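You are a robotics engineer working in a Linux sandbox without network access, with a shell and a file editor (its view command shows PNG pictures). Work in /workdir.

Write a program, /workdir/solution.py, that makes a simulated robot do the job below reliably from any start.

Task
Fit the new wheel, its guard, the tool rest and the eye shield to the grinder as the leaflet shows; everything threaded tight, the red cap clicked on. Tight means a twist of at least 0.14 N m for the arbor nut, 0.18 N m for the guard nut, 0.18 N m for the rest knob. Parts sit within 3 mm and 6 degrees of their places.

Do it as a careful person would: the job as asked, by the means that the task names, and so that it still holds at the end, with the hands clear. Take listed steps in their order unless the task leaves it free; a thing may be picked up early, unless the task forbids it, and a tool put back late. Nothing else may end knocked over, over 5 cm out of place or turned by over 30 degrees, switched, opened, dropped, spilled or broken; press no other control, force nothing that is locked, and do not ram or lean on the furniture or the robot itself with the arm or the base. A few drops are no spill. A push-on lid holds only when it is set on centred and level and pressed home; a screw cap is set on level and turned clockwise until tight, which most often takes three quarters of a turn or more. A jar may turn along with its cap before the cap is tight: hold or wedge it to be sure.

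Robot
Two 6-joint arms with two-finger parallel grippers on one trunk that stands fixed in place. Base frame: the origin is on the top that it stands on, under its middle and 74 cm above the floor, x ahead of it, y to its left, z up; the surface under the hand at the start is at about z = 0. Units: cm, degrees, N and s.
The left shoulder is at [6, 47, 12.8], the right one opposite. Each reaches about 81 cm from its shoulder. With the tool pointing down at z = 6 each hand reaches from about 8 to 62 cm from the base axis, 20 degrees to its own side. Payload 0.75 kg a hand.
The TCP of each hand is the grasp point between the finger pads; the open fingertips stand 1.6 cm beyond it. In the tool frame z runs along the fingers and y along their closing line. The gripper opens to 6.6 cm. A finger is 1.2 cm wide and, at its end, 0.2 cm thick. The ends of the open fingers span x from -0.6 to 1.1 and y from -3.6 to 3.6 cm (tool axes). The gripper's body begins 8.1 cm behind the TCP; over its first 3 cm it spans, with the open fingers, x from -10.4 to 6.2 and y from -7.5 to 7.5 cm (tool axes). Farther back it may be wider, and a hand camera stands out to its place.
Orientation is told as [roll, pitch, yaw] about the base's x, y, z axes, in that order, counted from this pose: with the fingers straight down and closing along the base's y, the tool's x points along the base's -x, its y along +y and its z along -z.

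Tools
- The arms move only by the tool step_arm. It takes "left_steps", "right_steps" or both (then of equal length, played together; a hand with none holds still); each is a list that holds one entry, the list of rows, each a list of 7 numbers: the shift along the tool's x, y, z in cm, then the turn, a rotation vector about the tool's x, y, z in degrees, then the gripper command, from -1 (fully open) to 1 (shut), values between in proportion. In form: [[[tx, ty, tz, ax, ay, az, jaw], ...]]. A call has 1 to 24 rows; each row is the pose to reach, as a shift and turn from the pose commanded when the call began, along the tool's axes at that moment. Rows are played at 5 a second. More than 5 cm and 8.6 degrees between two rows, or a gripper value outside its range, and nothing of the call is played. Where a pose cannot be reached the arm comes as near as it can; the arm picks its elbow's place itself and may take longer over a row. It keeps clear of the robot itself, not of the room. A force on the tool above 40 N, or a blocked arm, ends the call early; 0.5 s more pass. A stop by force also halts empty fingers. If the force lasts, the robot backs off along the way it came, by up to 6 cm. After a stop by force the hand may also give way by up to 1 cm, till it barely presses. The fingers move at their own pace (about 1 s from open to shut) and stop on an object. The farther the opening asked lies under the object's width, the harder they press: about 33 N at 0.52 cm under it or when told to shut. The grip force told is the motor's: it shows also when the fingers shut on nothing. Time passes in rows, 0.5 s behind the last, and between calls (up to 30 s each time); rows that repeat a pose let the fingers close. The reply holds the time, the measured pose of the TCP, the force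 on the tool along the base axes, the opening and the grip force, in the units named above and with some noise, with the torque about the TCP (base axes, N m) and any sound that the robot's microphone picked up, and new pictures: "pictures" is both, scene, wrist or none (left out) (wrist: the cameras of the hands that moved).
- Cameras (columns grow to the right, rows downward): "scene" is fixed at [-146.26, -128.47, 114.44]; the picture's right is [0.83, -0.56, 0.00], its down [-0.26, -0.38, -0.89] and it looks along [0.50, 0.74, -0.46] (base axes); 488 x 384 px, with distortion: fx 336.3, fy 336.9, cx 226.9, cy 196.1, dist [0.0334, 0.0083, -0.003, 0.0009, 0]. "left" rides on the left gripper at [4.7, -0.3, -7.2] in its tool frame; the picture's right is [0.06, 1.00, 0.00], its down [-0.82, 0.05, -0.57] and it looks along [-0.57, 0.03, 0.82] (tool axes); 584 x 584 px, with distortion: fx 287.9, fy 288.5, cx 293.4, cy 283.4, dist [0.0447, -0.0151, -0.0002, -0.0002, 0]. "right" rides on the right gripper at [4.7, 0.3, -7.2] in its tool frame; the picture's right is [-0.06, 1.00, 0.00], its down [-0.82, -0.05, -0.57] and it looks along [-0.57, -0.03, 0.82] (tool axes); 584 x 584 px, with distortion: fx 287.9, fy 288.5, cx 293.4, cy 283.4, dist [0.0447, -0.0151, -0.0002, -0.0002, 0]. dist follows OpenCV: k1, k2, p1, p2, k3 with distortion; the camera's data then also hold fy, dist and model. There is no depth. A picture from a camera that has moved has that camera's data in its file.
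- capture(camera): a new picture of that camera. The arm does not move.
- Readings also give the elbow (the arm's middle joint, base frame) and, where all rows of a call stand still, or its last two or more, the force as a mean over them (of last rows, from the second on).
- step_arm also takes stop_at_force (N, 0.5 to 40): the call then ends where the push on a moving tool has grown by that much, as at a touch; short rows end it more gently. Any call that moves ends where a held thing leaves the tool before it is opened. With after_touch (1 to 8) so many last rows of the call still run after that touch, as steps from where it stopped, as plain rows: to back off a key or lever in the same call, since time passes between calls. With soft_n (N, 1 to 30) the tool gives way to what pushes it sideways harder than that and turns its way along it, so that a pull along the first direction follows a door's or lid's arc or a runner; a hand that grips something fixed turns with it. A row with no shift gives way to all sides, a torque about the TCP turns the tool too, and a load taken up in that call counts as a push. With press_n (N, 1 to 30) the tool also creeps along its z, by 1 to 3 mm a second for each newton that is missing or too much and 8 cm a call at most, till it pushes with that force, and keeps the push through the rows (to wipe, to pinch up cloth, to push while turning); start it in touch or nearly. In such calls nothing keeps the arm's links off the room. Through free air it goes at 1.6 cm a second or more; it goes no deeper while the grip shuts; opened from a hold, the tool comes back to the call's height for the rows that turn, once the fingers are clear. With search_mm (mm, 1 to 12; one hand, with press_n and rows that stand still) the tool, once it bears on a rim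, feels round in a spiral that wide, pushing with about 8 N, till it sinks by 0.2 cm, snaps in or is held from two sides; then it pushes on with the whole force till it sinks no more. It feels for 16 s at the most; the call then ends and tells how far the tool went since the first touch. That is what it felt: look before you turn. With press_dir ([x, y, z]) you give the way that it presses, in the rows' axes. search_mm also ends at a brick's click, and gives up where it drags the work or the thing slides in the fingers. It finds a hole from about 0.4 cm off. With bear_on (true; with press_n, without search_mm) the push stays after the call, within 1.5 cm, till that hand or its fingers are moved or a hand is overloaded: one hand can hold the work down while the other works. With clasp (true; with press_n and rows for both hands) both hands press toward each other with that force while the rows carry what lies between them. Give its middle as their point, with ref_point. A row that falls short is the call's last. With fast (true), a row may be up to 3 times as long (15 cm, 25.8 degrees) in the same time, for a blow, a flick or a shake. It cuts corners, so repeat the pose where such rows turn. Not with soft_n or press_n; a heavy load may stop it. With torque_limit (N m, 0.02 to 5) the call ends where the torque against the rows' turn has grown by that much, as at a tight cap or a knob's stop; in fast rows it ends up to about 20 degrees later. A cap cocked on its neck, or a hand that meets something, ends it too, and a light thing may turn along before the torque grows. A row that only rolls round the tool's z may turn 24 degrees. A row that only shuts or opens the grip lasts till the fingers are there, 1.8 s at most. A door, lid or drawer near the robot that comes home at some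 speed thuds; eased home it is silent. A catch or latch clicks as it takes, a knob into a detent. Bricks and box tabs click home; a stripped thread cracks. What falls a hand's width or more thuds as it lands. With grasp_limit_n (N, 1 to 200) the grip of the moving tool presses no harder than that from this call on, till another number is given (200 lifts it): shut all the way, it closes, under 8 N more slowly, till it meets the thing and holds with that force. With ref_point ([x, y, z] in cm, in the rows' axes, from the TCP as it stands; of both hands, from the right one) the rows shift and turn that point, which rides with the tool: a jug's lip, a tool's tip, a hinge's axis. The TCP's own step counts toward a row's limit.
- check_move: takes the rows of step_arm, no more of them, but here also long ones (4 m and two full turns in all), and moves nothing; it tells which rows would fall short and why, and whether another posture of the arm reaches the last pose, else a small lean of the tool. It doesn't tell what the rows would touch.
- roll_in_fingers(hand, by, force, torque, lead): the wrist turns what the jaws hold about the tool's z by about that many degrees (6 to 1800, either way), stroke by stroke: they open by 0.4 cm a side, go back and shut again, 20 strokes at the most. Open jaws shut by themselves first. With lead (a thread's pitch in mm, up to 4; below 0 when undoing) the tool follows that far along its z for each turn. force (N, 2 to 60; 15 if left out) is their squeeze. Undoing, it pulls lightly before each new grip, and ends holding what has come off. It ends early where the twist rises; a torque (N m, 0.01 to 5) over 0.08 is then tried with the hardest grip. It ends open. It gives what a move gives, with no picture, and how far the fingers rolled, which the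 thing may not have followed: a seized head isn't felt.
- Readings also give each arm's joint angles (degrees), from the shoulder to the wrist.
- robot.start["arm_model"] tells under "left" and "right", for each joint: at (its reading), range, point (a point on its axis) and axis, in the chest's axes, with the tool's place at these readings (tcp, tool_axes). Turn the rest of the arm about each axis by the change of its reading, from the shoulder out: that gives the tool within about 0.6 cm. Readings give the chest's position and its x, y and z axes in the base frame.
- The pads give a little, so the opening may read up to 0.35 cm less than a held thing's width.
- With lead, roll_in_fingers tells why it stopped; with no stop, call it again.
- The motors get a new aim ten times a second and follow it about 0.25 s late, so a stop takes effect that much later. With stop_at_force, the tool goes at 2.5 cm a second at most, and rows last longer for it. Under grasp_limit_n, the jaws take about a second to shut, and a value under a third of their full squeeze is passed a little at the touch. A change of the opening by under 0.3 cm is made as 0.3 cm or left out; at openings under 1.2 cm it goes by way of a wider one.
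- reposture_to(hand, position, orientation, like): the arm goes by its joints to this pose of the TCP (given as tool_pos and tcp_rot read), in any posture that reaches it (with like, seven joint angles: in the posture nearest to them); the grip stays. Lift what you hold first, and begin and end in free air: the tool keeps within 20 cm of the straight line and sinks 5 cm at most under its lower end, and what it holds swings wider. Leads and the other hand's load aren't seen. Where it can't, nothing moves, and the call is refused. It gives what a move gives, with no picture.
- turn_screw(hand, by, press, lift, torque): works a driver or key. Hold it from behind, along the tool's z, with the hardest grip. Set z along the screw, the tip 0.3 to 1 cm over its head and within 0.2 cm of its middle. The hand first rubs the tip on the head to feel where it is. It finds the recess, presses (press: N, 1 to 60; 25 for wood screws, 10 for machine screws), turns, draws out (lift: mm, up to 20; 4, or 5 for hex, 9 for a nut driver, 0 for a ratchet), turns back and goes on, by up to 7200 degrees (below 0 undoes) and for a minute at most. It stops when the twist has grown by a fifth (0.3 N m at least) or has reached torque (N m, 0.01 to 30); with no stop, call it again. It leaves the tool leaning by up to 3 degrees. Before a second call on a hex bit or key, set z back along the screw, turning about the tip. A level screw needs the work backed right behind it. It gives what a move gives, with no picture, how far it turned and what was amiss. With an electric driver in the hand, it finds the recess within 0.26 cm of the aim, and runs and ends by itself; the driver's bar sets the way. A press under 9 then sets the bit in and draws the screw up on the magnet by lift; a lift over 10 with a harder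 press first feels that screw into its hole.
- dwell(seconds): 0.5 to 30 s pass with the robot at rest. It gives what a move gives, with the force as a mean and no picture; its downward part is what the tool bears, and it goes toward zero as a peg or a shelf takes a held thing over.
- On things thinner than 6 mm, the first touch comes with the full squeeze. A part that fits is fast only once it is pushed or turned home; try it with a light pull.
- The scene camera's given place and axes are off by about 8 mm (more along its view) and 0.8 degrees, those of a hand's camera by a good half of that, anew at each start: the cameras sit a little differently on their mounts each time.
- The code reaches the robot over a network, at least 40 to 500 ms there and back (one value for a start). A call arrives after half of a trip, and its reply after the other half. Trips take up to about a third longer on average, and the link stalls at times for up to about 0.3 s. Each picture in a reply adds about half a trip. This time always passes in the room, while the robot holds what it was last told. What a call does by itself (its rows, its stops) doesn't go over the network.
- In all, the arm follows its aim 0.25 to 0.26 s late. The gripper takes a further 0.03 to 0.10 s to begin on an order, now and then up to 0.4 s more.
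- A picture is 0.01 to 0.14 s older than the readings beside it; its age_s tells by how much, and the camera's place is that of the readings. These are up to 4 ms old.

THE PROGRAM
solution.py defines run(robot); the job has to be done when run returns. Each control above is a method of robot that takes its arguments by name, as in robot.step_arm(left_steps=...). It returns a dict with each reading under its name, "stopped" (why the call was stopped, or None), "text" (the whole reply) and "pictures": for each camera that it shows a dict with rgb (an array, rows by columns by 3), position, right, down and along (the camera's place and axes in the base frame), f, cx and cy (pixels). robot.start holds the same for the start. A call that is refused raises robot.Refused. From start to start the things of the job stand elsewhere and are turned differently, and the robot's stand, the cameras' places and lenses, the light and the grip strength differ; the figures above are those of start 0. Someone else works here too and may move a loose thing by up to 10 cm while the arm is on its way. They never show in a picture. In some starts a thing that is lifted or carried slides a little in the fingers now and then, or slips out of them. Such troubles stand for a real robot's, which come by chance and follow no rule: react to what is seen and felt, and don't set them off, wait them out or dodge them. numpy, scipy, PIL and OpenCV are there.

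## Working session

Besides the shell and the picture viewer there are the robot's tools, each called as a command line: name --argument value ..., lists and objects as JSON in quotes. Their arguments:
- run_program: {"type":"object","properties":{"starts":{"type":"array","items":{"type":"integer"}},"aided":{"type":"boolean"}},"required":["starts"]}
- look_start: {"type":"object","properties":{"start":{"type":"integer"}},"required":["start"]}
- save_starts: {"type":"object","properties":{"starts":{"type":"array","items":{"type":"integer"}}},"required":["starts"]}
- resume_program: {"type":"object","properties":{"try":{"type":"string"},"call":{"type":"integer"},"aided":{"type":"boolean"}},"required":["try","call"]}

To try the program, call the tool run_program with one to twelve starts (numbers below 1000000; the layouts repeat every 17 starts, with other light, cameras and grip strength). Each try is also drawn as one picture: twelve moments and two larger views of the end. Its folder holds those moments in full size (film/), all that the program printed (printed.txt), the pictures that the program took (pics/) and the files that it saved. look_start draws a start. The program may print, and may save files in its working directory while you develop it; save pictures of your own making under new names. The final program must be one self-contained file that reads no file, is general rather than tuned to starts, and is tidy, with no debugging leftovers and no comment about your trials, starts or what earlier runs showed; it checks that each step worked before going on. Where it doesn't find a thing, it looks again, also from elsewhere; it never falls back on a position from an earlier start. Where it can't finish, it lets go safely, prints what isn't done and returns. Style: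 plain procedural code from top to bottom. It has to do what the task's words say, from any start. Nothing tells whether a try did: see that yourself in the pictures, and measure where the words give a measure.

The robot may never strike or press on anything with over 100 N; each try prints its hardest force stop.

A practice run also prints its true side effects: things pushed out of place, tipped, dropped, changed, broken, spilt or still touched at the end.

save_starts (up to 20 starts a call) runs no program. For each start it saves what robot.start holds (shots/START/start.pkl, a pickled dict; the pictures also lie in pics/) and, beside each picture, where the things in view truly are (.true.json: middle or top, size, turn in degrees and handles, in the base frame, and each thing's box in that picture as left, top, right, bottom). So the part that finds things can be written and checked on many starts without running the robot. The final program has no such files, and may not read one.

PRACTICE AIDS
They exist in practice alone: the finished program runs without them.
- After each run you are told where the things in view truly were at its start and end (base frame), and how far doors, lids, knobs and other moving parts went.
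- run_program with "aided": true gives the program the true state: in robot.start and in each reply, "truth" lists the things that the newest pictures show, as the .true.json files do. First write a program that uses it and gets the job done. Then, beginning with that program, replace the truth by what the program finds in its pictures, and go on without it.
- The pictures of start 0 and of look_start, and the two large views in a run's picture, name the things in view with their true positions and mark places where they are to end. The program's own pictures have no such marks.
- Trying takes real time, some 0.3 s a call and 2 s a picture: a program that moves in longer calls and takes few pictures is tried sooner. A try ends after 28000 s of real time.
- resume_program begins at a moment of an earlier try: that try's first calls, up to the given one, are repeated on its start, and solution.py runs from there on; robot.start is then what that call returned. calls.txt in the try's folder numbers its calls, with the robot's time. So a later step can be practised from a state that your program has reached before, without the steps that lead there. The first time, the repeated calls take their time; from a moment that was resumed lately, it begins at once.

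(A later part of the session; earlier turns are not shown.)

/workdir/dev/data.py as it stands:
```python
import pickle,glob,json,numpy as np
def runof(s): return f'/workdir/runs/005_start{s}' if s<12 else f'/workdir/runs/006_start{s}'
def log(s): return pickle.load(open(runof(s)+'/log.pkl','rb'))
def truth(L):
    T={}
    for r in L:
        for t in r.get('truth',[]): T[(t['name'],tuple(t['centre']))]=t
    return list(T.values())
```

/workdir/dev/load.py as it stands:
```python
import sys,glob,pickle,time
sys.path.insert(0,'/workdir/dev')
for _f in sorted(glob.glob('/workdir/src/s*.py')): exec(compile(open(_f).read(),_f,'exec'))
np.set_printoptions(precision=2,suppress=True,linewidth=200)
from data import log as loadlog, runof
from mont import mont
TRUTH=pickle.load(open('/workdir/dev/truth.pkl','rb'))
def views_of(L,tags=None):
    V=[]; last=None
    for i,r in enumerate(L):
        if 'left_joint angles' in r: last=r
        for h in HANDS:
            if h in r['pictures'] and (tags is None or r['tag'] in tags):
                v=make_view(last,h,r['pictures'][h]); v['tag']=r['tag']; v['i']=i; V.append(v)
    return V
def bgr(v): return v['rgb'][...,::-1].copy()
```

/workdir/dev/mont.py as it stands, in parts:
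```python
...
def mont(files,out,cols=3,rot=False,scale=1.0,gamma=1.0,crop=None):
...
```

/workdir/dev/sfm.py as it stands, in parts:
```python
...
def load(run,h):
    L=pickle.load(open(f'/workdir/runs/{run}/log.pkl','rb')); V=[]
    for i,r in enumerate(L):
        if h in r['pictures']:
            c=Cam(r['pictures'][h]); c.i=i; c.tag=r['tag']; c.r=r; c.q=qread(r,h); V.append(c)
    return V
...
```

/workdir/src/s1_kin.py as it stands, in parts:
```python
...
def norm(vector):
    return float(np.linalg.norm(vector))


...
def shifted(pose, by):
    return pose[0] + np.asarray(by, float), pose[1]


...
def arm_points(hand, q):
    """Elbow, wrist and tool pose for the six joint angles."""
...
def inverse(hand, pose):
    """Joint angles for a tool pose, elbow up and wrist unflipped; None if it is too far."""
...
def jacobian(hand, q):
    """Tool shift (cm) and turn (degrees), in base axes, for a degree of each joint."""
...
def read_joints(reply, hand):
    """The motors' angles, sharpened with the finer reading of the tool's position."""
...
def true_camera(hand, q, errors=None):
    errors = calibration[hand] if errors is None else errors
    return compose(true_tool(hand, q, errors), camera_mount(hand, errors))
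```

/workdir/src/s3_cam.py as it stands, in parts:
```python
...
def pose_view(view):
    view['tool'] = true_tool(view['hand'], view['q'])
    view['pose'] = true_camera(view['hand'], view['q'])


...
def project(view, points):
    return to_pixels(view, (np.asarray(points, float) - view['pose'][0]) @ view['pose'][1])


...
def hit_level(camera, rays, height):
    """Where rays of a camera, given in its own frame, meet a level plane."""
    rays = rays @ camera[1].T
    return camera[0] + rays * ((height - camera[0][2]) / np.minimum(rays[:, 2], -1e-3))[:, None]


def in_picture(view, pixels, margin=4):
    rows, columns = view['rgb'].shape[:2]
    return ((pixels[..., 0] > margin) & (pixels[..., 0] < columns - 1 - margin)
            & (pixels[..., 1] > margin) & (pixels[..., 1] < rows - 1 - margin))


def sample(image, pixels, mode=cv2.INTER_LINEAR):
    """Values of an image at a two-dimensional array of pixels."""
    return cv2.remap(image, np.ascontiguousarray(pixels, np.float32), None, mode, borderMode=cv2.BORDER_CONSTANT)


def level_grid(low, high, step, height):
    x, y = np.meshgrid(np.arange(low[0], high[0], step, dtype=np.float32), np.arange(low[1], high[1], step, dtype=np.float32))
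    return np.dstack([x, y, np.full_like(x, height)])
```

```bash
cd /workdir && ls runs/004_start0 runs/004_start0/pics | head -80; cat > /tmp/a.py <<'E'
exec(open('/workdir/dev/load.py').read())
for t in TRUTH[0] if isinstance(TRUTH[0],list) else TRUTH[0].items(): print(t)
L=pickle.load(open('/workdir/runs/004_start1/log.pkl','rb'))
print([(i,r['tag'],list(r['pictures'])) for i,r in enumerate(L) if r['pictures']])
E
python /tmp/a.py
```

```text
runs/004_start0:
calls.txt
film
film.png
log.pkl
pics
printed.txt
solution.py

runs/004_start0/pics:
000_left.json
000_left.png
000_right.json
000_right.png
000_scene.json
000_scene.png
002_right.json
002_right.png
004_right.json
004_right.png
005_right.json
005_right.png
006_right.json
006_right.png
008_right.json
008_right.png
009_right.json
009_right.png
010_right.json
010_right.png
012_right.json
012_right.png
013_right.json
013_right.png
014_right.json
014_right.png
016_right.json
016_right.png
017_right.json
017_right.png
018_right.json
018_right.png
020_right.json
020_right.png
{'name': 'guard back', 'centre': [43.6, 15.4, 0.7], 'size': [16.9, 14.6, 1.3], 'yaw': -164.0, 'tilt': 0, 'foot_top_z': [0.0, 1.3]}
{'name': 'shaft collar', 'centre': [40.6, 32.4, 0.5], 'size': [2.5, 2.5, 1.0], 'yaw': -14.0, 'tilt': 0, 'foot_top_z': [0.0, 1.0]}
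{'name': 'wheel flange', 'centre': [62.2, 29.7, 0.4], 'size': [4.4, 4.4, 0.8], 'yaw': -133.0, 'tilt': 0, 'foot_top_z': [0.0, 0.8]}
{'name': 'wheel flange', 'centre': [26.5, -2.1, 0.4], 'size': [4.4, 4.4, 0.8], 'yaw': -116.0, 'tilt': 0, 'foot_top_z': [0.0, 0.8]}
{'name': 'wheel bush', 'centre': [29.3, -15.0, 0.8], 'size': [2.5, 2.5, 1.6], 'yaw': 111.0, 'tilt': 0, 'foot_top_z': [0.0, 1.6]}
{'name': 'new grinding wheel', 'centre': [25.9, 23.5, 3.8], 'size': [12.5, 12.5, 1.6], 'yaw': -127.0, 'tilt': 0, 'foot_top_z': [3.0, 4.6]}
{'name': 'guard sleeve', 'centre': [14.5, -16.2, 2.3], 'size': [1.3, 1.3, 4.5], 'yaw': -147.0, 'tilt': 0, 'foot_top_z': [0.0, 4.5]}
{'name': 'guard sleeve', 'centre': [41.0, -34.6, 2.3], 'size': [1.3, 1.3, 4.5], 'yaw': 60.0, 'tilt': 0, 'foot_top_z': [0.0, 4.5]}
{'name': 'guard sleeve', 'centre': [19.5, -25.2, 2.3], 'size': [1.3, 1.3, 4.5], 'yaw': -26.0, 'tilt': 0, 'foot_top_z': [0.0, 4.5]}
{'name': 'guard hood', 'centre': [45.0, -22.1, 3.1], 'size': [16.9, 14.6, 6.1], 'yaw': -91.0, 'tilt': 0, 'foot_top_z': [0.0, 6.1]}
{'name': 'tool rest', 'centre': [22.8, -15.1, 2.6], 'size': [5.7, 4.3, 5.2], 'yaw': -92.0, 'tilt': 0, 'foot_top_z': [0.0, 5.2]}
{'name': 'spark guard', 'centre': [42.5, -40.0, 2.1], 'size': [3.6, 3.6, 4.2], 'yaw': 72.0, 'tilt': 0, 'foot_top_z': [0.0, 4.2]}
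{'name': 'eye shield', 'centre': [26.7, 44.2, 2.4], 'size': [5.6, 6.5, 4.8], 'yaw': 16.0, 'tilt': 0, 'foot_top_z': [0.0, 4.8]}
{'name': 'arbor nut', 'centre': [49.9, 1.3, 0.6], 'size': [3.0, 3.0, 1.2], 'yaw': -168.0, 'tilt': 0, 'foot_top_z': [0.0, 1.2]}
{'name': 'guard nut', 'centre': [27.8, -22.1, 0.8], 'size': [2.6, 2.6, 1.6], 'yaw': 156.0, 'tilt': 0, 'foot_top_z': [0.0, 1.6]}
{'name': 'guard nut', 'centre': [26.2, 5.5, 0.8], 'size': [2.6, 2.6, 1.6], 'yaw': -110.0, 'tilt': 0, 'foot_top_z': [0.0, 1.6]}
{'name': 'guard nut', 'centre': [24.9, -28.2, 0.8], 'size': [2.6, 2.6, 1.6], 'yaw': 100.0, 'tilt': 0, 'foot_top_z': [0.0, 1.6]}
{'name': 'peg board', 'centre': [36.8, -39.5, 1.4], 'size': [12.0, 3.6, 2.8], 'yaw': -90.0, 'tilt': 0, 'foot_top_z': [0.0, 2.8]}
{'name': 'wheel end leaflet', 'centre': [64.0, -30.6, 13.3], 'size': [42.0, 19.3, 26.5], 'yaw': -90.0, 'tilt': 0, 'foot_top_z': [0.0, 26.5]}
{'name': 'post cap', 'centre': [32.7, -19.6, 0.7], 'size': [1.7, 1.7, 1.4], 'yaw': -155.0, 'tilt': 0, 'foot_top_z': [0.0, 1.4]}
{'name': 'rest knob', 'centre': [14.9, -2.9, 1.3], 'size': [3.0, 3.0, 2.5], 'yaw': -59.0, 'tilt': 0, 'foot_top_z': [0.0, 2.5]}
{'name': 'motor bearing', 'centre': [11.0, 31.2, 0.6], 'size': [3.5, 3.5, 1.1], 'yaw': -14.0, 'tilt': 0, 'foot_top_z': [0.0, 1.1]}
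{'name': 'wheel block', 'centre': [25.9, 23.5, 1.5], 'size': [7.2, 7.2, 3.0], 'yaw': -127.0, 'tilt': 0, 'foot_top_z': [0.0, 3.0]}
{'name': 'swivel head', 'centre': [40.0, 69.5, 3.3], 'size': [7.5, 8.1, 6.6], 'yaw': -90.0, 'tilt': 0, 'foot_top_z': [0.0, 6.6]}
[(0, None, ['scene', 'right', 'left']), (1, 'grinder', ['right']), (2, 'grinder', ['right']), (3, 'grinder', ['right']), (4, 'grinder', ['right']), (5, 'grinder', ['right']), (6, 'grinder', ['right']), (7, 'grinder', ['right']), (8, 'grinder', ['right']), (9, 'grinder', ['right']), (10, 'grinder', ['right']), (11, 'grinder', ['right']), (12, 'grinder', ['right']), (13, 'grinder', ['right']), (14, 'grinder', ['right']), (17, 'guard sleeve', ['right']), (19, 'guard sleeve', ['right']), (21, 'guard sleeve', ['right']), (24, 'guard nut', ['right']), (26, 'guard nut', ['right']), (28, 'guard nut', ['right']), (31, 'spark guard', ['right']), (33, 'spark guard', ['right']), (35, 'spark guard', ['right']), (37, 'peg board', ['right']), (39, 'peg board', ['right']), (41, 'peg board', ['right']), (44, 'guard hood', ['right']), (46, 'guard hood', ['right']), (48, 'guard hood', ['right']), (51, 'rest knob', ['right']), (53, 'rest knob', ['right']), (55, 'rest knob', ['right']), (57, 'wheel flange', ['left']), (58, 'wheel flange', ['left']), (60, 'wheel flange', ['left']), (62, 'new grinding wheel', ['left']), (64, 'new grinding wheel', ['left'])]
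```

View /workdir/start0/pics/000_scene.png

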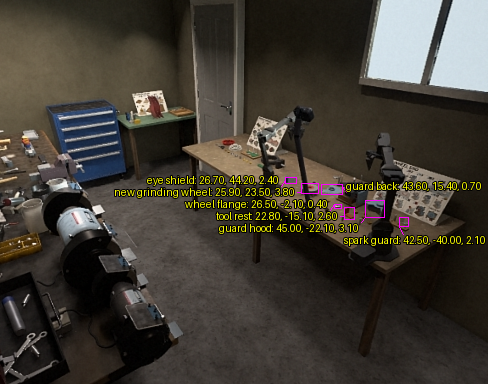

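```bash
cd /workdir && cat > /tmp/a.py <<'E'
exec(open('/workdir/dev/load.py').read())
L=pickle.load(open('/workdir/runs/004_start1/log.pkl','rb'))
V=views_of(L,['grinder'])
mont([bgr(v) for v in V[:6]],'/tmp/m.png',3,True,1,.7)
mont([bgr(v) for v in V[6:12]],'/tmp/m2.png',3,True,1,.7)
L=pickle.load(open('/workdir/runs/004_start0/log.pkl','rb'))
V=views_of(L)
print([(v['i'],v['tag']) for v in V])
mont([bgr(v) for v in V[2:]],'/tmp/m3.png',5,True,.6,1)
E
python /tmp/a.py
```

```text
[(0, None), (0, None), (2, 'leaf'), (3, 'leaf'), (4, 'leaf'), (5, 'leaf'), (6, 'leaf'), (7, 'leaf'), (8, 'leaf'), (9, 'leaf'), (10, 'leaf'), (11, 'leaf'), (12, 'leaf'), (13, 'leaf'), (14, 'leaf'), (15, 'leaf')]
```

View /tmp/m.png

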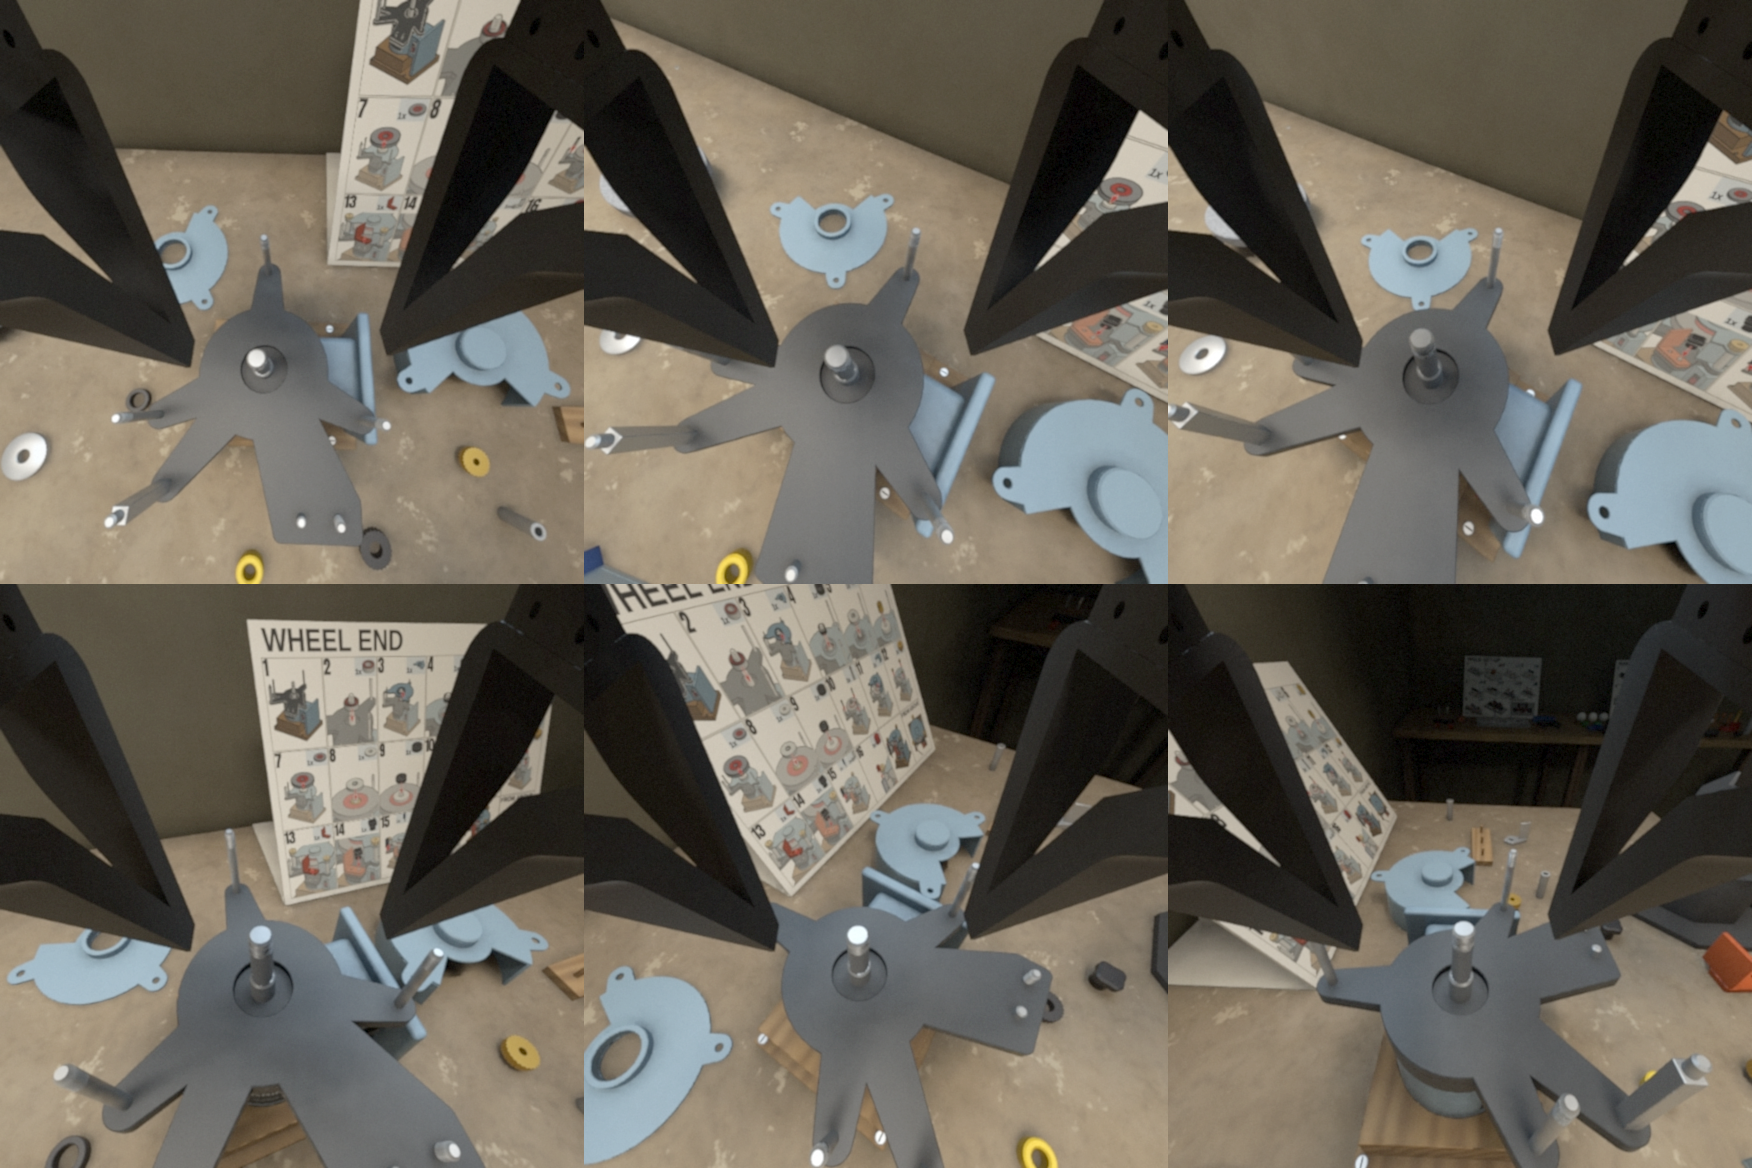

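View /tmp/m2.png

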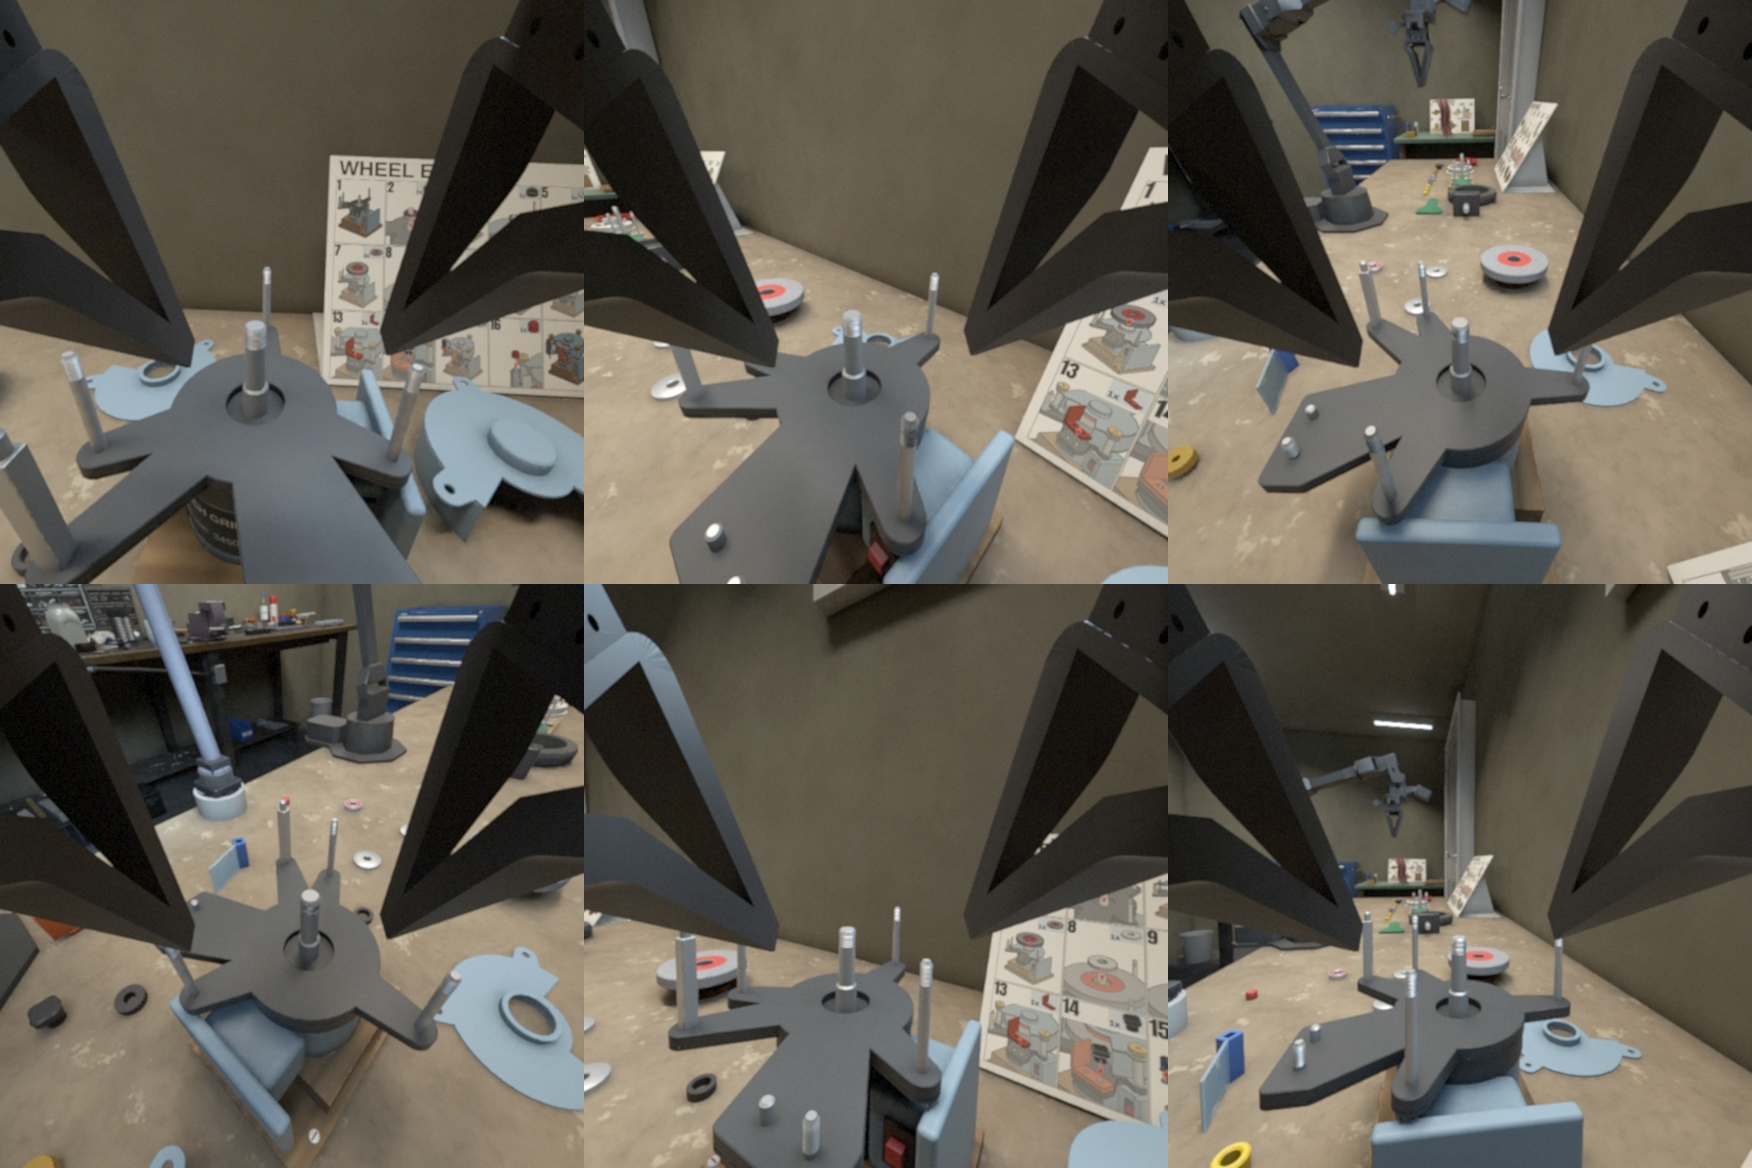

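View /tmp/m3.png

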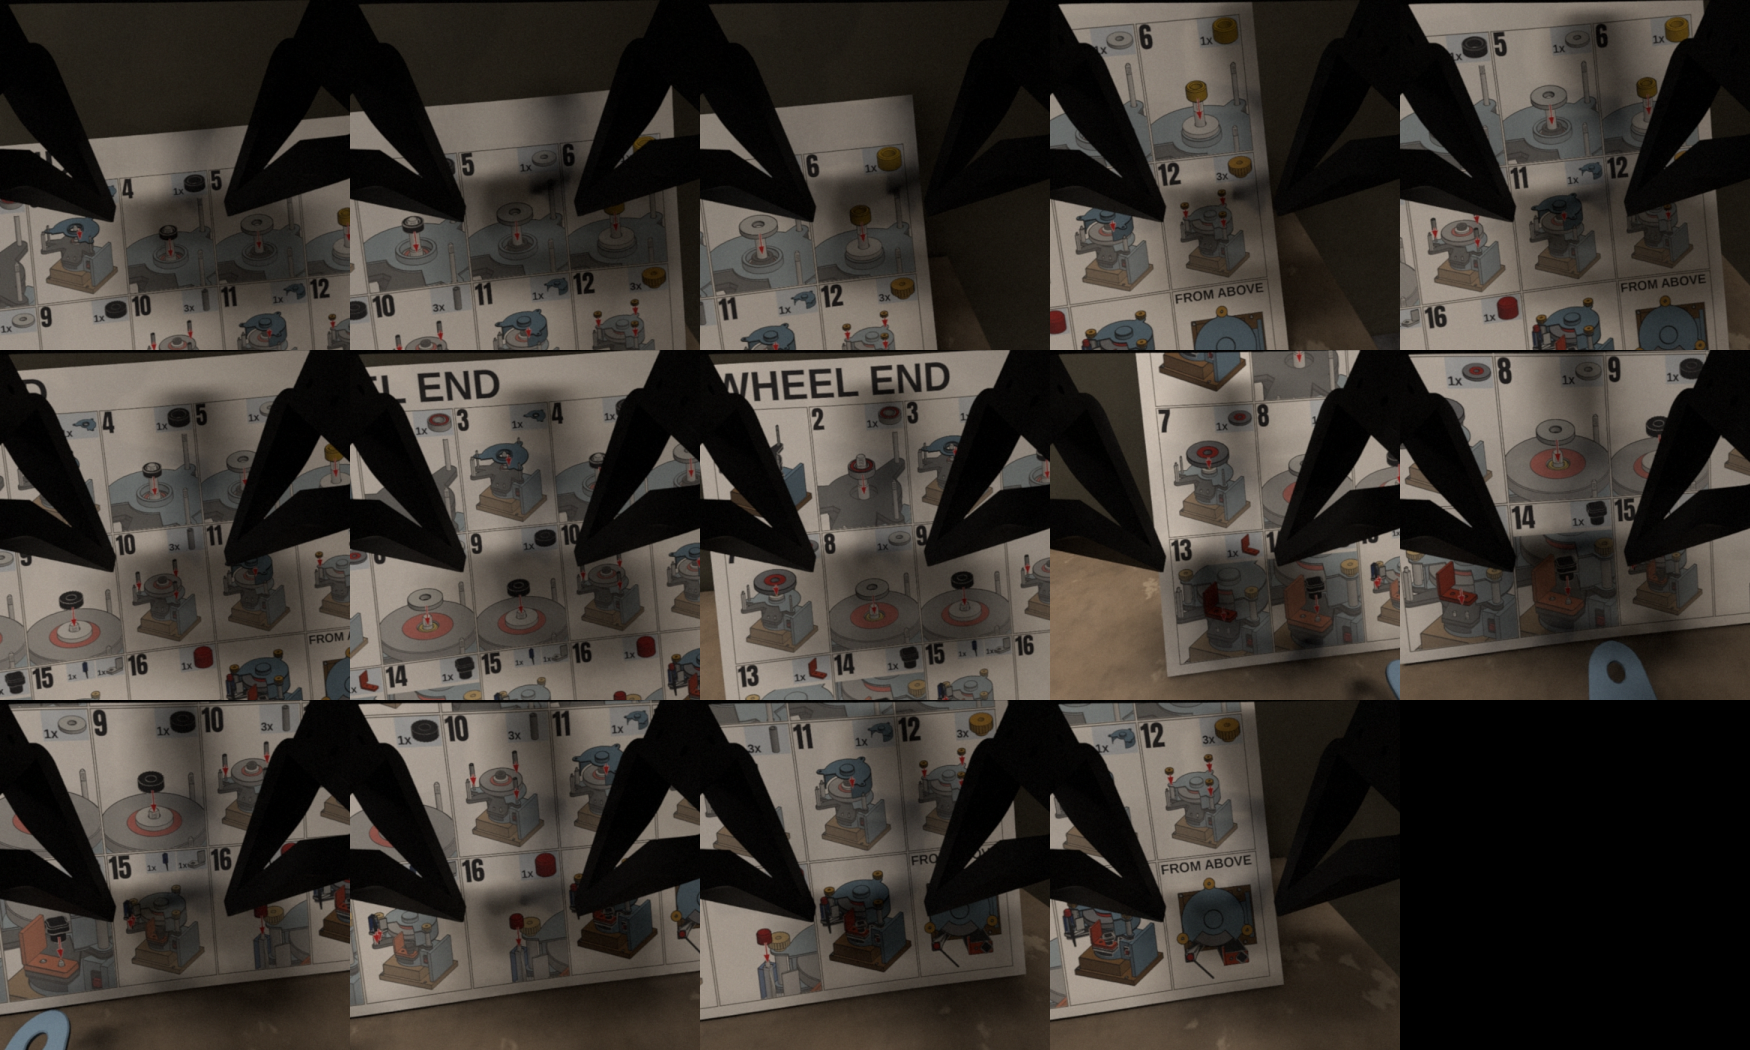

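```bash
cd /workdir && cat > src/s4_cal.py <<'E'


# ----------------------------------------------------------------------------- self-calibration

CALIBRATION_SPREAD = np.array([1., 1., 1., 3., 3., 3., .3, .3, .5, .5, .5, .5])
TABLE_STEP = .12


def table_texture(view):
    """The table's fine grain as seen from above, a mask of where that is valid, and the picture's corner."""
    eye = view['pose'][0]
    reach = min(1.3 * eye[2], 45.)
    low = np.floor((eye[:2] - reach) / TABLE_STEP) * TABLE_STEP
    grid = level_grid(low, eye[:2] + reach, TABLE_STEP, 0.)
    pixels = project(view, grid)
    grey = cv2.cvtColor(view['rgb'], cv2.COLOR_RGB2GRAY).astype(np.float32)
    bright = cv2.GaussianBlur(grey, (0, 0), 2) > .33 * np.percentile(grey, 75)
    valid = in_picture(view, pixels) & (np.linalg.norm(grid[..., :2] - eye[:2], axis=-1) < reach)
    valid &= sample(cv2.erode(bright.astype(np.uint8), np.ones((7, 7), np.uint8)), pixels, cv2.INTER_NEAREST) > 0
    level = cv2.GaussianBlur(sample(np.log(grey + 6), pixels), (0, 0), .8)
    weight = valid.astype(np.float32)
    grain = (level - cv2.GaussianBlur(level * weight, (0, 0), 7) / (cv2.GaussianBlur(weight, (0, 0), 7) + 1e-4)) * weight
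    return (128 + 120 * np.tanh(grain / .12)).astype(np.uint8), cv2.erode(valid.astype(np.uint8), np.ones((11, 11), np.uint8)), low


def table_rays(view, spots):
    """Rays, in the camera's frame, to spots on the table as the view's present pose places them."""
    local = (np.c_[spots, np.zeros(len(spots))] - view['pose'][0]) @ view['pose'][1]
    return local / local[:, 2:]


def coarse_matches(views):
    """Pairs of rays to the same table marks, found by descriptors while the poses are still degrees off."""
    sift, marks, matches = cv2.SIFT_create(), [], []
    for view in views:
        texture, valid, low = table_texture(view)
        corners = cv2.goodFeaturesToTrack(cv2.GaussianBlur(texture, (0, 0), 1.2), 700, .004, 7, mask=valid, blockSize=5)
        corners = np.zeros((0, 2)) if corners is None else corners[:, 0]
        _, codes = sift.compute(texture, [cv2.KeyPoint(float(x), float(y), 5., 0.) for x, y in corners])
        marks.append((corners * TABLE_STEP + low, codes))
    for i, (spots_i, codes_i) in enumerate(marks):
        for j, (spots_j, codes_j) in enumerate(marks[:i]):
            if min(len(spots_i), len(spots_j)) < 20:
                continue
            unlike = (codes_i ** 2).sum(1)[:, None] + (codes_j ** 2).sum(1) - 2 * codes_i @ codes_j.T
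            unlike[np.abs(spots_i[:, None] - spots_j).max(-1) > 12] = 1e7
            nearest, best = unlike.argmin(1), np.partition(unlike, 1, axis=1)
            clear = (best[:, 0] < .65 * best[:, 1]) & (best[:, 1] < 1e7)
            if clear.sum() < 10:
                continue
            a, b = spots_i[clear], spots_j[nearest[clear]]
            fit, agree = cv2.estimateAffine2D(a, b, ransacReprojThreshold=.5)
            if fit is not None and agree.sum() >= 10 and np.abs(fit[:, :2] - np.eye(2)).max() < .3:
                agree = np.flatnonzero(agree)[:60]
                matches.append((i, j, table_rays(views[i], a[agree]), table_rays(views[j], b[agree])))
    return matches


def fine_matches(views):
    """Pairs of rays to the same table marks, found by tracking once the poses are nearly right."""
    textures, matches = [table_texture(view) for view in views], []
    for i, (texture_i, valid_i, low_i) in enumerate(textures):
        corners = cv2.goodFeaturesToTrack(cv2.GaussianBlur(texture_i, (0, 0), 1.2), 250, .004, 18, mask=valid_i, blockSize=7)
        for j, (texture_j, valid_j, low_j) in enumerate(textures[:i] if corners is not None else []):
            move = np.float32([[1, 0, round((low_j[0] - low_i[0]) / TABLE_STEP)], [0, 1, round((low_j[1] - low_i[1]) / TABLE_STEP)]])
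            shared = cv2.warpAffine(valid_j, move, valid_i.shape[::-1])[corners[:, 0, 1].astype(int), corners[:, 0, 0].astype(int)] > 0
            if shared.sum() < 10:
                continue
            other = cv2.warpAffine(texture_j, move, valid_i.shape[::-1], borderValue=128)
            start = corners[shared]
            end, found, misfit = cv2.calcOpticalFlowPyrLK(texture_i, other, start, None, winSize=(21, 21), maxLevel=1)
            good = (found[:, 0] > 0) & (misfit[:, 0] < 16) & (np.abs(end - start).max((1, 2)) < 6)
            if good.sum() >= 8:
                matches.append((i, j, table_rays(views[i], start[good, 0] * TABLE_STEP + low_i),
                                table_rays(views[j], end[good, 0] * TABLE_STEP + low_i)))
    return matches


def solve_calibration(views, matches, scales, finger_terms=None):
    """Sets both arms' errors so that matched rays meet on the table. Returns how far they miss (cm)."""
    def misses(errors):
        cameras = [true_camera(v['hand'], v['q'], errors[12 * HANDS.index(v['hand']):][:12]) for v in views]
        return np.vstack([(hit_level(cameras[i], a, 0.) - hit_level(cameras[j], b, 0.))[:, :2] for i, j, a, b in matches])

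    errors = np.concatenate([calibration[hand] for hand in HANDS])
    prior = np.diag(1 / np.tile(CALIBRATION_SPREAD, 2) ** 2)
    for scale in scales:
        miss = misses(errors)
        slope = np.stack([(misses(errors + 1e-3 * unit) - miss).ravel() / 1e-3 for unit in np.eye(24)], 1)
        weight = np.repeat(1 / (1 + (miss ** 2).sum(1) / scale ** 2) ** 2, 2) / .15 ** 2
        normal, pull = slope.T @ (slope * weight[:, None]) + prior, slope.T @ (weight * miss.ravel()) + prior @ errors
        for hand, (mount, sureness) in (finger_terms or {}).items():
            part = slice(12 * HANDS.index(hand) + 6, 12 * HANDS.index(hand) + 12)
            normal[part, part] += sureness
            pull[part] += sureness @ (errors[part] - mount)
        errors = errors - np.linalg.solve(normal, pull)
    for hand in HANDS:
        calibration[hand] = errors[12 * HANDS.index(hand):][:12]
    for view in views:
        pose_view(view)
    return np.linalg.norm(misses(errors), axis=1)
E
cat > /tmp/a.py <<'E'
exec(open('/workdir/dev/load.py').read())
out={}
for s in map(int,sys.argv[1:]):
    for h in HANDS: calibration[h]=np.zeros(12)
    L=loadlog(s); V=views_of(L,['survey']); t=time.time()
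    M=coarse_matches(V); t1=time.time(); e=solve_calibration(V,M,[10,3,1,.5,.3]); t2=time.time()
    print(s,'coarse',len(M),len(e),np.median(e).round(3),(e<.3).mean().round(2),calibration['left'],calibration['right'],round(t1-t,1),round(t2-t1,1))
    M=fine_matches(V); t1=time.time(); e=solve_calibration(V,M,[.3,.2,.15,.15]); t3=time.time()
    print(s,'fine  ',len(M),len(e),np.median(e).round(3),(e<.3).mean().round(2),calibration['left'],calibration['right'],round(t1-t2,1),round(t3-t1,1))
    pickle.dump(dict(calibration),open(f'/workdir/dev/cal{s}.pkl','wb'))
E
python /tmp/a.py 0 1 12 15
```

```text
0 coarse 121 4737 0.161 0.78 [ 0.29 -0.09  0.46 -0.43  1.85  1.97  0.07  0.16  0.09 -0.23  0.1   0.09] [-1.01 -0.25  0.08  2.75  2.14  0.08  0.02 -0.26 -0.63 -0.17  0.08  0.13] 9.5 0.3
0 fine   124 4872 0.081 0.96 [ 0.25 -0.15  0.42 -0.45  1.89  1.98  0.09  0.15  0.11 -0.26  0.11  0.1 ] [-0.96 -0.42  0.45  2.7   1.94  0.09  0.08 -0.29 -0.73 -0.25  0.12  0.17] 3.3 0.2
1 coarse 135 6143 0.139 0.83 [-1.07 -0.1   0.15  2.48 -1.41 -1.78  0.2   0.06  0.38  0.01 -0.07 -0.13] [-0.63  0.17 -0.29  0.39  1.35 -5.12  0.02 -0.09 -0.47 -0.5   0.34  0.09] 9.0 0.3
1 fine   133 5916 0.068 0.96 [-1.08 -0.12  0.13  2.47 -1.38 -1.77  0.22  0.08  0.41 -0.01 -0.09 -0.15] [-0.61  0.17 -0.4   0.39  1.46 -5.12  0.08 -0.11 -0.41 -0.58  0.36  0.11] 2.9 0.2
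12 coarse 120 4876 0.145 0.82 [-0.24  0.14  0.01  0.04  2.12  2.76 -0.19  0.01  0.07  0.55 -0.04  0.07] [ 0.47  0.08  0.42 -0.98  1.49  0.33  0.21  0.63 -0.33  0.14 -0.28 -0.35] 8.9 0.3
12 fine   121 4406 0.083 0.95 [-0.19  0.12  0.    0.05  2.17  2.73 -0.13  0.01  0.09  0.47 -0.04  0.06] [ 0.52 -0.03  0.53 -1.03  1.42  0.38  0.2   0.57 -0.36  0.14 -0.23 -0.31] 3.1 0.2
15 coarse 120 4714 0.153 0.78 [-0.53  0.39 -0.26  1.86 -0.74  1.2   0.17  0.35 -0.12  0.12  0.01 -0.05] [-0.08  0.05 -0.26  0.63 -0.79 -3.02  0.04  0.17 -0.05 -0.12 -0.03 -0.17] 9.7 0.3
15 fine   126 4980 0.073 0.95 [-0.51  0.32 -0.22  1.86 -0.75  1.21  0.2   0.36 -0.12  0.08  0.   -0.06] [-0.15  0.01 -0.19  0.67 -0.85 -3.02  0.09  0.21 -0.08 -0.21 -0.07 -0.21] 3.2 0.2
```

```bash
cd /workdir && cat > /tmp/a.py <<'E'
exec(open('/workdir/dev/load.py').read())
def grav(h,q):
    e,w,(p,R)=arm_points(h,q); J=jacobian(h,q); ax=J[3:].T; org=[SHOULDER[h],SHOULDER[h],e,w,w,w]
    ms=[(1,(SHOULDER[h]+e)/2+(e-SHOULDER[h])*.2,.8),(2,e+(w-e)*.5,.62),(4,w+R[:,2]*4,.26),(5,w+R[:,2]*11-R[:,0]*1,.6)]
    return np.array([sum(np.cross(c-org[k],[0,0,-9.8*m])@ax[k]/100 for j,c,m in ms if j>=k) for k in range(6)])
for s in map(int,sys.argv[1:]):
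    calibration.update(pickle.load(open(f'/workdir/dev/cal{s}.pkl','rb')))
    L=loadlog(s); V=views_of(L,['survey']); M=fine_matches(V)
    for v in V:
        h=v['hand']; v['g']=grav(h,v['q']); r=L[v['i']]
        v['lag']=inverse(h,r['cmd'][h])-v['q']
        prev=[u for u in V if u['hand']==h and u['i']<v['i']]
        v['dir']=np.sign(v['q']-(prev[-1]['q'] if prev else read_joints(L[0],h)))
        v['age']=r['pictures'][h].get('age_s',0)
    n=len(V)
    def run(name,pri):
        pri=np.r_[np.tile(np.r_[CALIBRATION_SPREAD,pri[:22]],2),np.full(6*n,pri[22])]; act=np.flatnonzero(pri>0)
        x=np.zeros(len(pri)); x[:12]=calibration['left']; x[34:46]=calibration['right']
        def res(x):
            C=[];F=[]
            for k,v in enumerate(V):
                p=x[34*HANDS.index(v['hand']):][:34]
                c=true_camera(v['hand'],v['q']+p[16:22]*v['g']+p[22:28]*v['dir']+p[28:34]*v['lag']+x[68+6*k:74+6*k],p[:12]); C.append(shifted(c,p[12:15])); F.append(np.array([1+p[15]/100,1+p[15]/100,1]))
            return np.vstack([(hit_level(C[i],a*F[i],0.)-hit_level(C[j],b*F[j],0.))[:,:2] for i,j,a,b in M])
        for it in range(3):
            r=res(x); J=np.stack([(res(x+1e-3*np.eye(len(x))[k])-r).ravel()/1e-3 for k in act],1); w=np.repeat(1/(1+(r**2).sum(1)/.15**2)**2,2)/.1**2
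            P=np.diag(1/pri[act]**2); x[act]-=np.linalg.solve(J.T@(J*w[:,None])+P,J.T@(w*r.ravel())+P@x[act])
        e=np.linalg.norm(res(x),axis=1); print(s,name,np.median(e).round(4),[x[k].round(2).item() for k in act if k<68 and k%34>=12])
        return x
    Z=np.zeros(23)
    def P(**k):
        z=Z.copy()
        for n_,v in k.items(): z[{'sh':slice(0,3),'f':slice(3,4),'g':slice(4,10),'d':slice(10,16),'lag':slice(16,22),'free':slice(22,23)}[n_]]=v
        return z
    run('base',Z); run('sh',P(sh=.3)); run('f',P(f=1)); run('g',P(g=1)); run('dir',P(d=.3)); run('lag',P(lag=.3)); run('g+d',P(g=1,d=.3)); x=run('free',P(free=.2))
    print(x[68:].reshape(-1,6).std(0))
E
python /tmp/a.py 0 12
```

```text
0 base 0.0818 []
0 sh 0.0802 [-0.03, 0.04, -0.1, 0.03, -0.04, 0.27]
0 f 0.082 [-0.04, -0.14]
0 g 0.0796 [0.0, -0.0, 0.12, 0.08, 0.12, -0.58, 0.0, 0.03, -0.67, -0.32, 0.47, -0.02]
0 dir 0.0793 [-0.01, -0.0, -0.0, 0.0, -0.01, 0.02, 0.0, 0.0, -0.03, 0.01, -0.03, -0.01]
0 lag 0.0774 [0.04, -0.01, -0.02, 0.09, 0.01, 0.11, 0.01, 0.0, -0.05, 0.06, -0.07, -0.15]
0 g+d 0.0777 [0.0, -0.0, -0.37, 0.23, 0.65, -0.25, -0.01, 0.0, 0.01, 0.01, -0.01, 0.02, 0.0, 0.02, -0.49, -0.47, 0.17, -0.05, 0.01, 0.02, -0.02, -0.0, -0.03, 0.02]
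0 free 0.0546 []
[0.06 0.06 0.09 0.14 0.06 0.06]
12 base 0.0824 []
12 sh 0.0811 [0.02, 0.05, -0.01, -0.02, -0.05, 0.24]
12 f 0.0819 [-0.25, -0.28]
12 g 0.0785 [0.0, -0.0, 0.21, -0.05, -0.13, -0.01, 0.0, 0.01, 1.02, -0.22, -1.42, 0.21]
12 dir 0.074 [-0.02, -0.01, 0.0, -0.0, -0.03, -0.06, -0.0, 0.01, 0.0, 0.03, -0.01, -0.02]
12 lag 0.0748 [0.04, 0.0, 0.03, -0.05, -0.03, -0.14, -0.15, 0.0, -0.05, -0.0, -0.03, -0.13]
12 g+d 0.071 [0.0, 0.0, -0.19, 0.15, 0.15, -0.01, -0.02, -0.01, 0.01, 0.0, -0.03, -0.06, 0.0, -0.0, 1.09, 0.06, -1.48, 0.06, -0.0, -0.01, -0.02, 0.04, -0.02, -0.04]
12 free 0.0424 []
[0.05 0.1  0.09 0.19 0.1  0.04]
```

```bash
cd /workdir && cat > /tmp/a.py <<'E'
exec(open('/workdir/dev/load.py').read())
for s in (12,15):
    calibration.update(pickle.load(open(f'/workdir/dev/cal{s}.pkl','rb')))
    L=loadlog(s); V=views_of(L,['other']); print([(v['i'],v['hand'],L[v['i']]['right_gripper_width']) for v in V])
    mont([bgr(v) for v in V],f'/tmp/o{s}.png',3,True,1,.6)
    V=views_of(L,['jaw']); print([(v['i'],v['hand'],v['opening']) for v in V])
    mont([bgr(v) for v in V if v['hand']=='right'],f'/tmp/j{s}.png',3,False,1,.5)
E
python /tmp/a.py
```

```text
Traceback (most recent call last):
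  File "/tmp/a.py", line 4, in <module>
    L=loadlog(s); V=views_of(L,['other']); print([(v['i'],v['hand'],L[v['i']]['right_gripper_width']) for v in V])
                                                                    ~~~~~~~~~^^^^^^^^^^^^^^^^^^^^^^^
KeyError: 'right_gripper_width'
```

View /tmp/o15.png

```text
The path /tmp/o15.png does not exist. Please provide a valid path.
```

View /tmp/j15.png

```text
The path /tmp/j15.png does not exist. Please provide a valid path.
```

```bash
cd /workdir && cat > /tmp/a.py <<'E'
exec(open('/workdir/dev/load.py').read())
for s in (12,15):
    calibration.update(pickle.load(open(f'/workdir/dev/cal{s}.pkl','rb')))
    L=loadlog(s); V=views_of(L,['other']); print([(v['i'],v['hand'],[k for k in L[v['i']] if 'width' in k]) for v in V])
    mont([bgr(v) for v in V],f'/tmp/o{s}.png',3,True,1,.6)
    V=views_of(L,['jaw']); print([(v['i'],v['hand'],v['opening']) for v in V])
    mont([bgr(v) for v in V if v['hand']=='right'],f'/tmp/j{s}.png',3,False,1,.5)
E
python /tmp/a.py
```

```text
[(24, 'left', []), (26, 'left', []), (28, 'left', []), (30, 'left', []), (32, 'left', []), (34, 'left', []), (36, 'left', []), (38, 'left', []), (41, 'left', []), (43, 'left', [])]
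[(15, 'left', 6.61), (16, 'left', 5.28), (17, 'left', 3.99), (18, 'left', 2.58), (19, 'left', 1.29), (20, 'left', 0.0)]Traceback (most recent call last):
  File "/tmp/a.py", line 7, in <module>
    mont([bgr(v) for v in V if v['hand']=='right'],f'/tmp/j{s}.png',3,False,1,.5)
    ~~~~^^^^^^^^^^^^^^^^^^^^^^^^^^^^^^^^^^^^^^^^^^^^^^^^^^^^^^^^^^^^^^^^^^^^^^^^^
  File "/workdir/dev/mont.py", line 13, in mont
    H=max(i.shape[0] for i in ims); W=max(i.shape[1] for i in ims)
ValueError: max() iterable argument is empty
```

View /tmp/o15.png

```text
The path /tmp/o15.png does not exist. Please provide a valid path.
```

View /tmp/j15.png

```text
The path /tmp/j15.png does not exist. Please provide a valid path.
```

```bash
cd /workdir && sed -i "s/if v\['hand'\]=='right'\]/]/" /tmp/a.py && python /tmp/a.py
```

```text
[(24, 'left', []), (26, 'left', []), (28, 'left', []), (30, 'left', []), (32, 'left', []), (34, 'left', []), (36, 'left', []), (38, 'left', []), (41, 'left', []), (43, 'left', [])]
[(15, 'left', 6.61), (16, 'left', 5.28), (17, 'left', 3.99), (18, 'left', 2.58), (19, 'left', 1.29), (20, 'left', 0.0)]
[(24, 'left', []), (26, 'left', []), (28, 'left', []), (30, 'left', []), (32, 'left', []), (34, 'left', []), (36, 'left', []), (38, 'left', []), (41, 'left', []), (43, 'left', [])]
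[(15, 'left', 6.6), (16, 'left', 5.3), (17, 'left', 4.0), (18, 'left', 2.6), (19, 'left', 1.3), (20, 'left', 0.0)]
```

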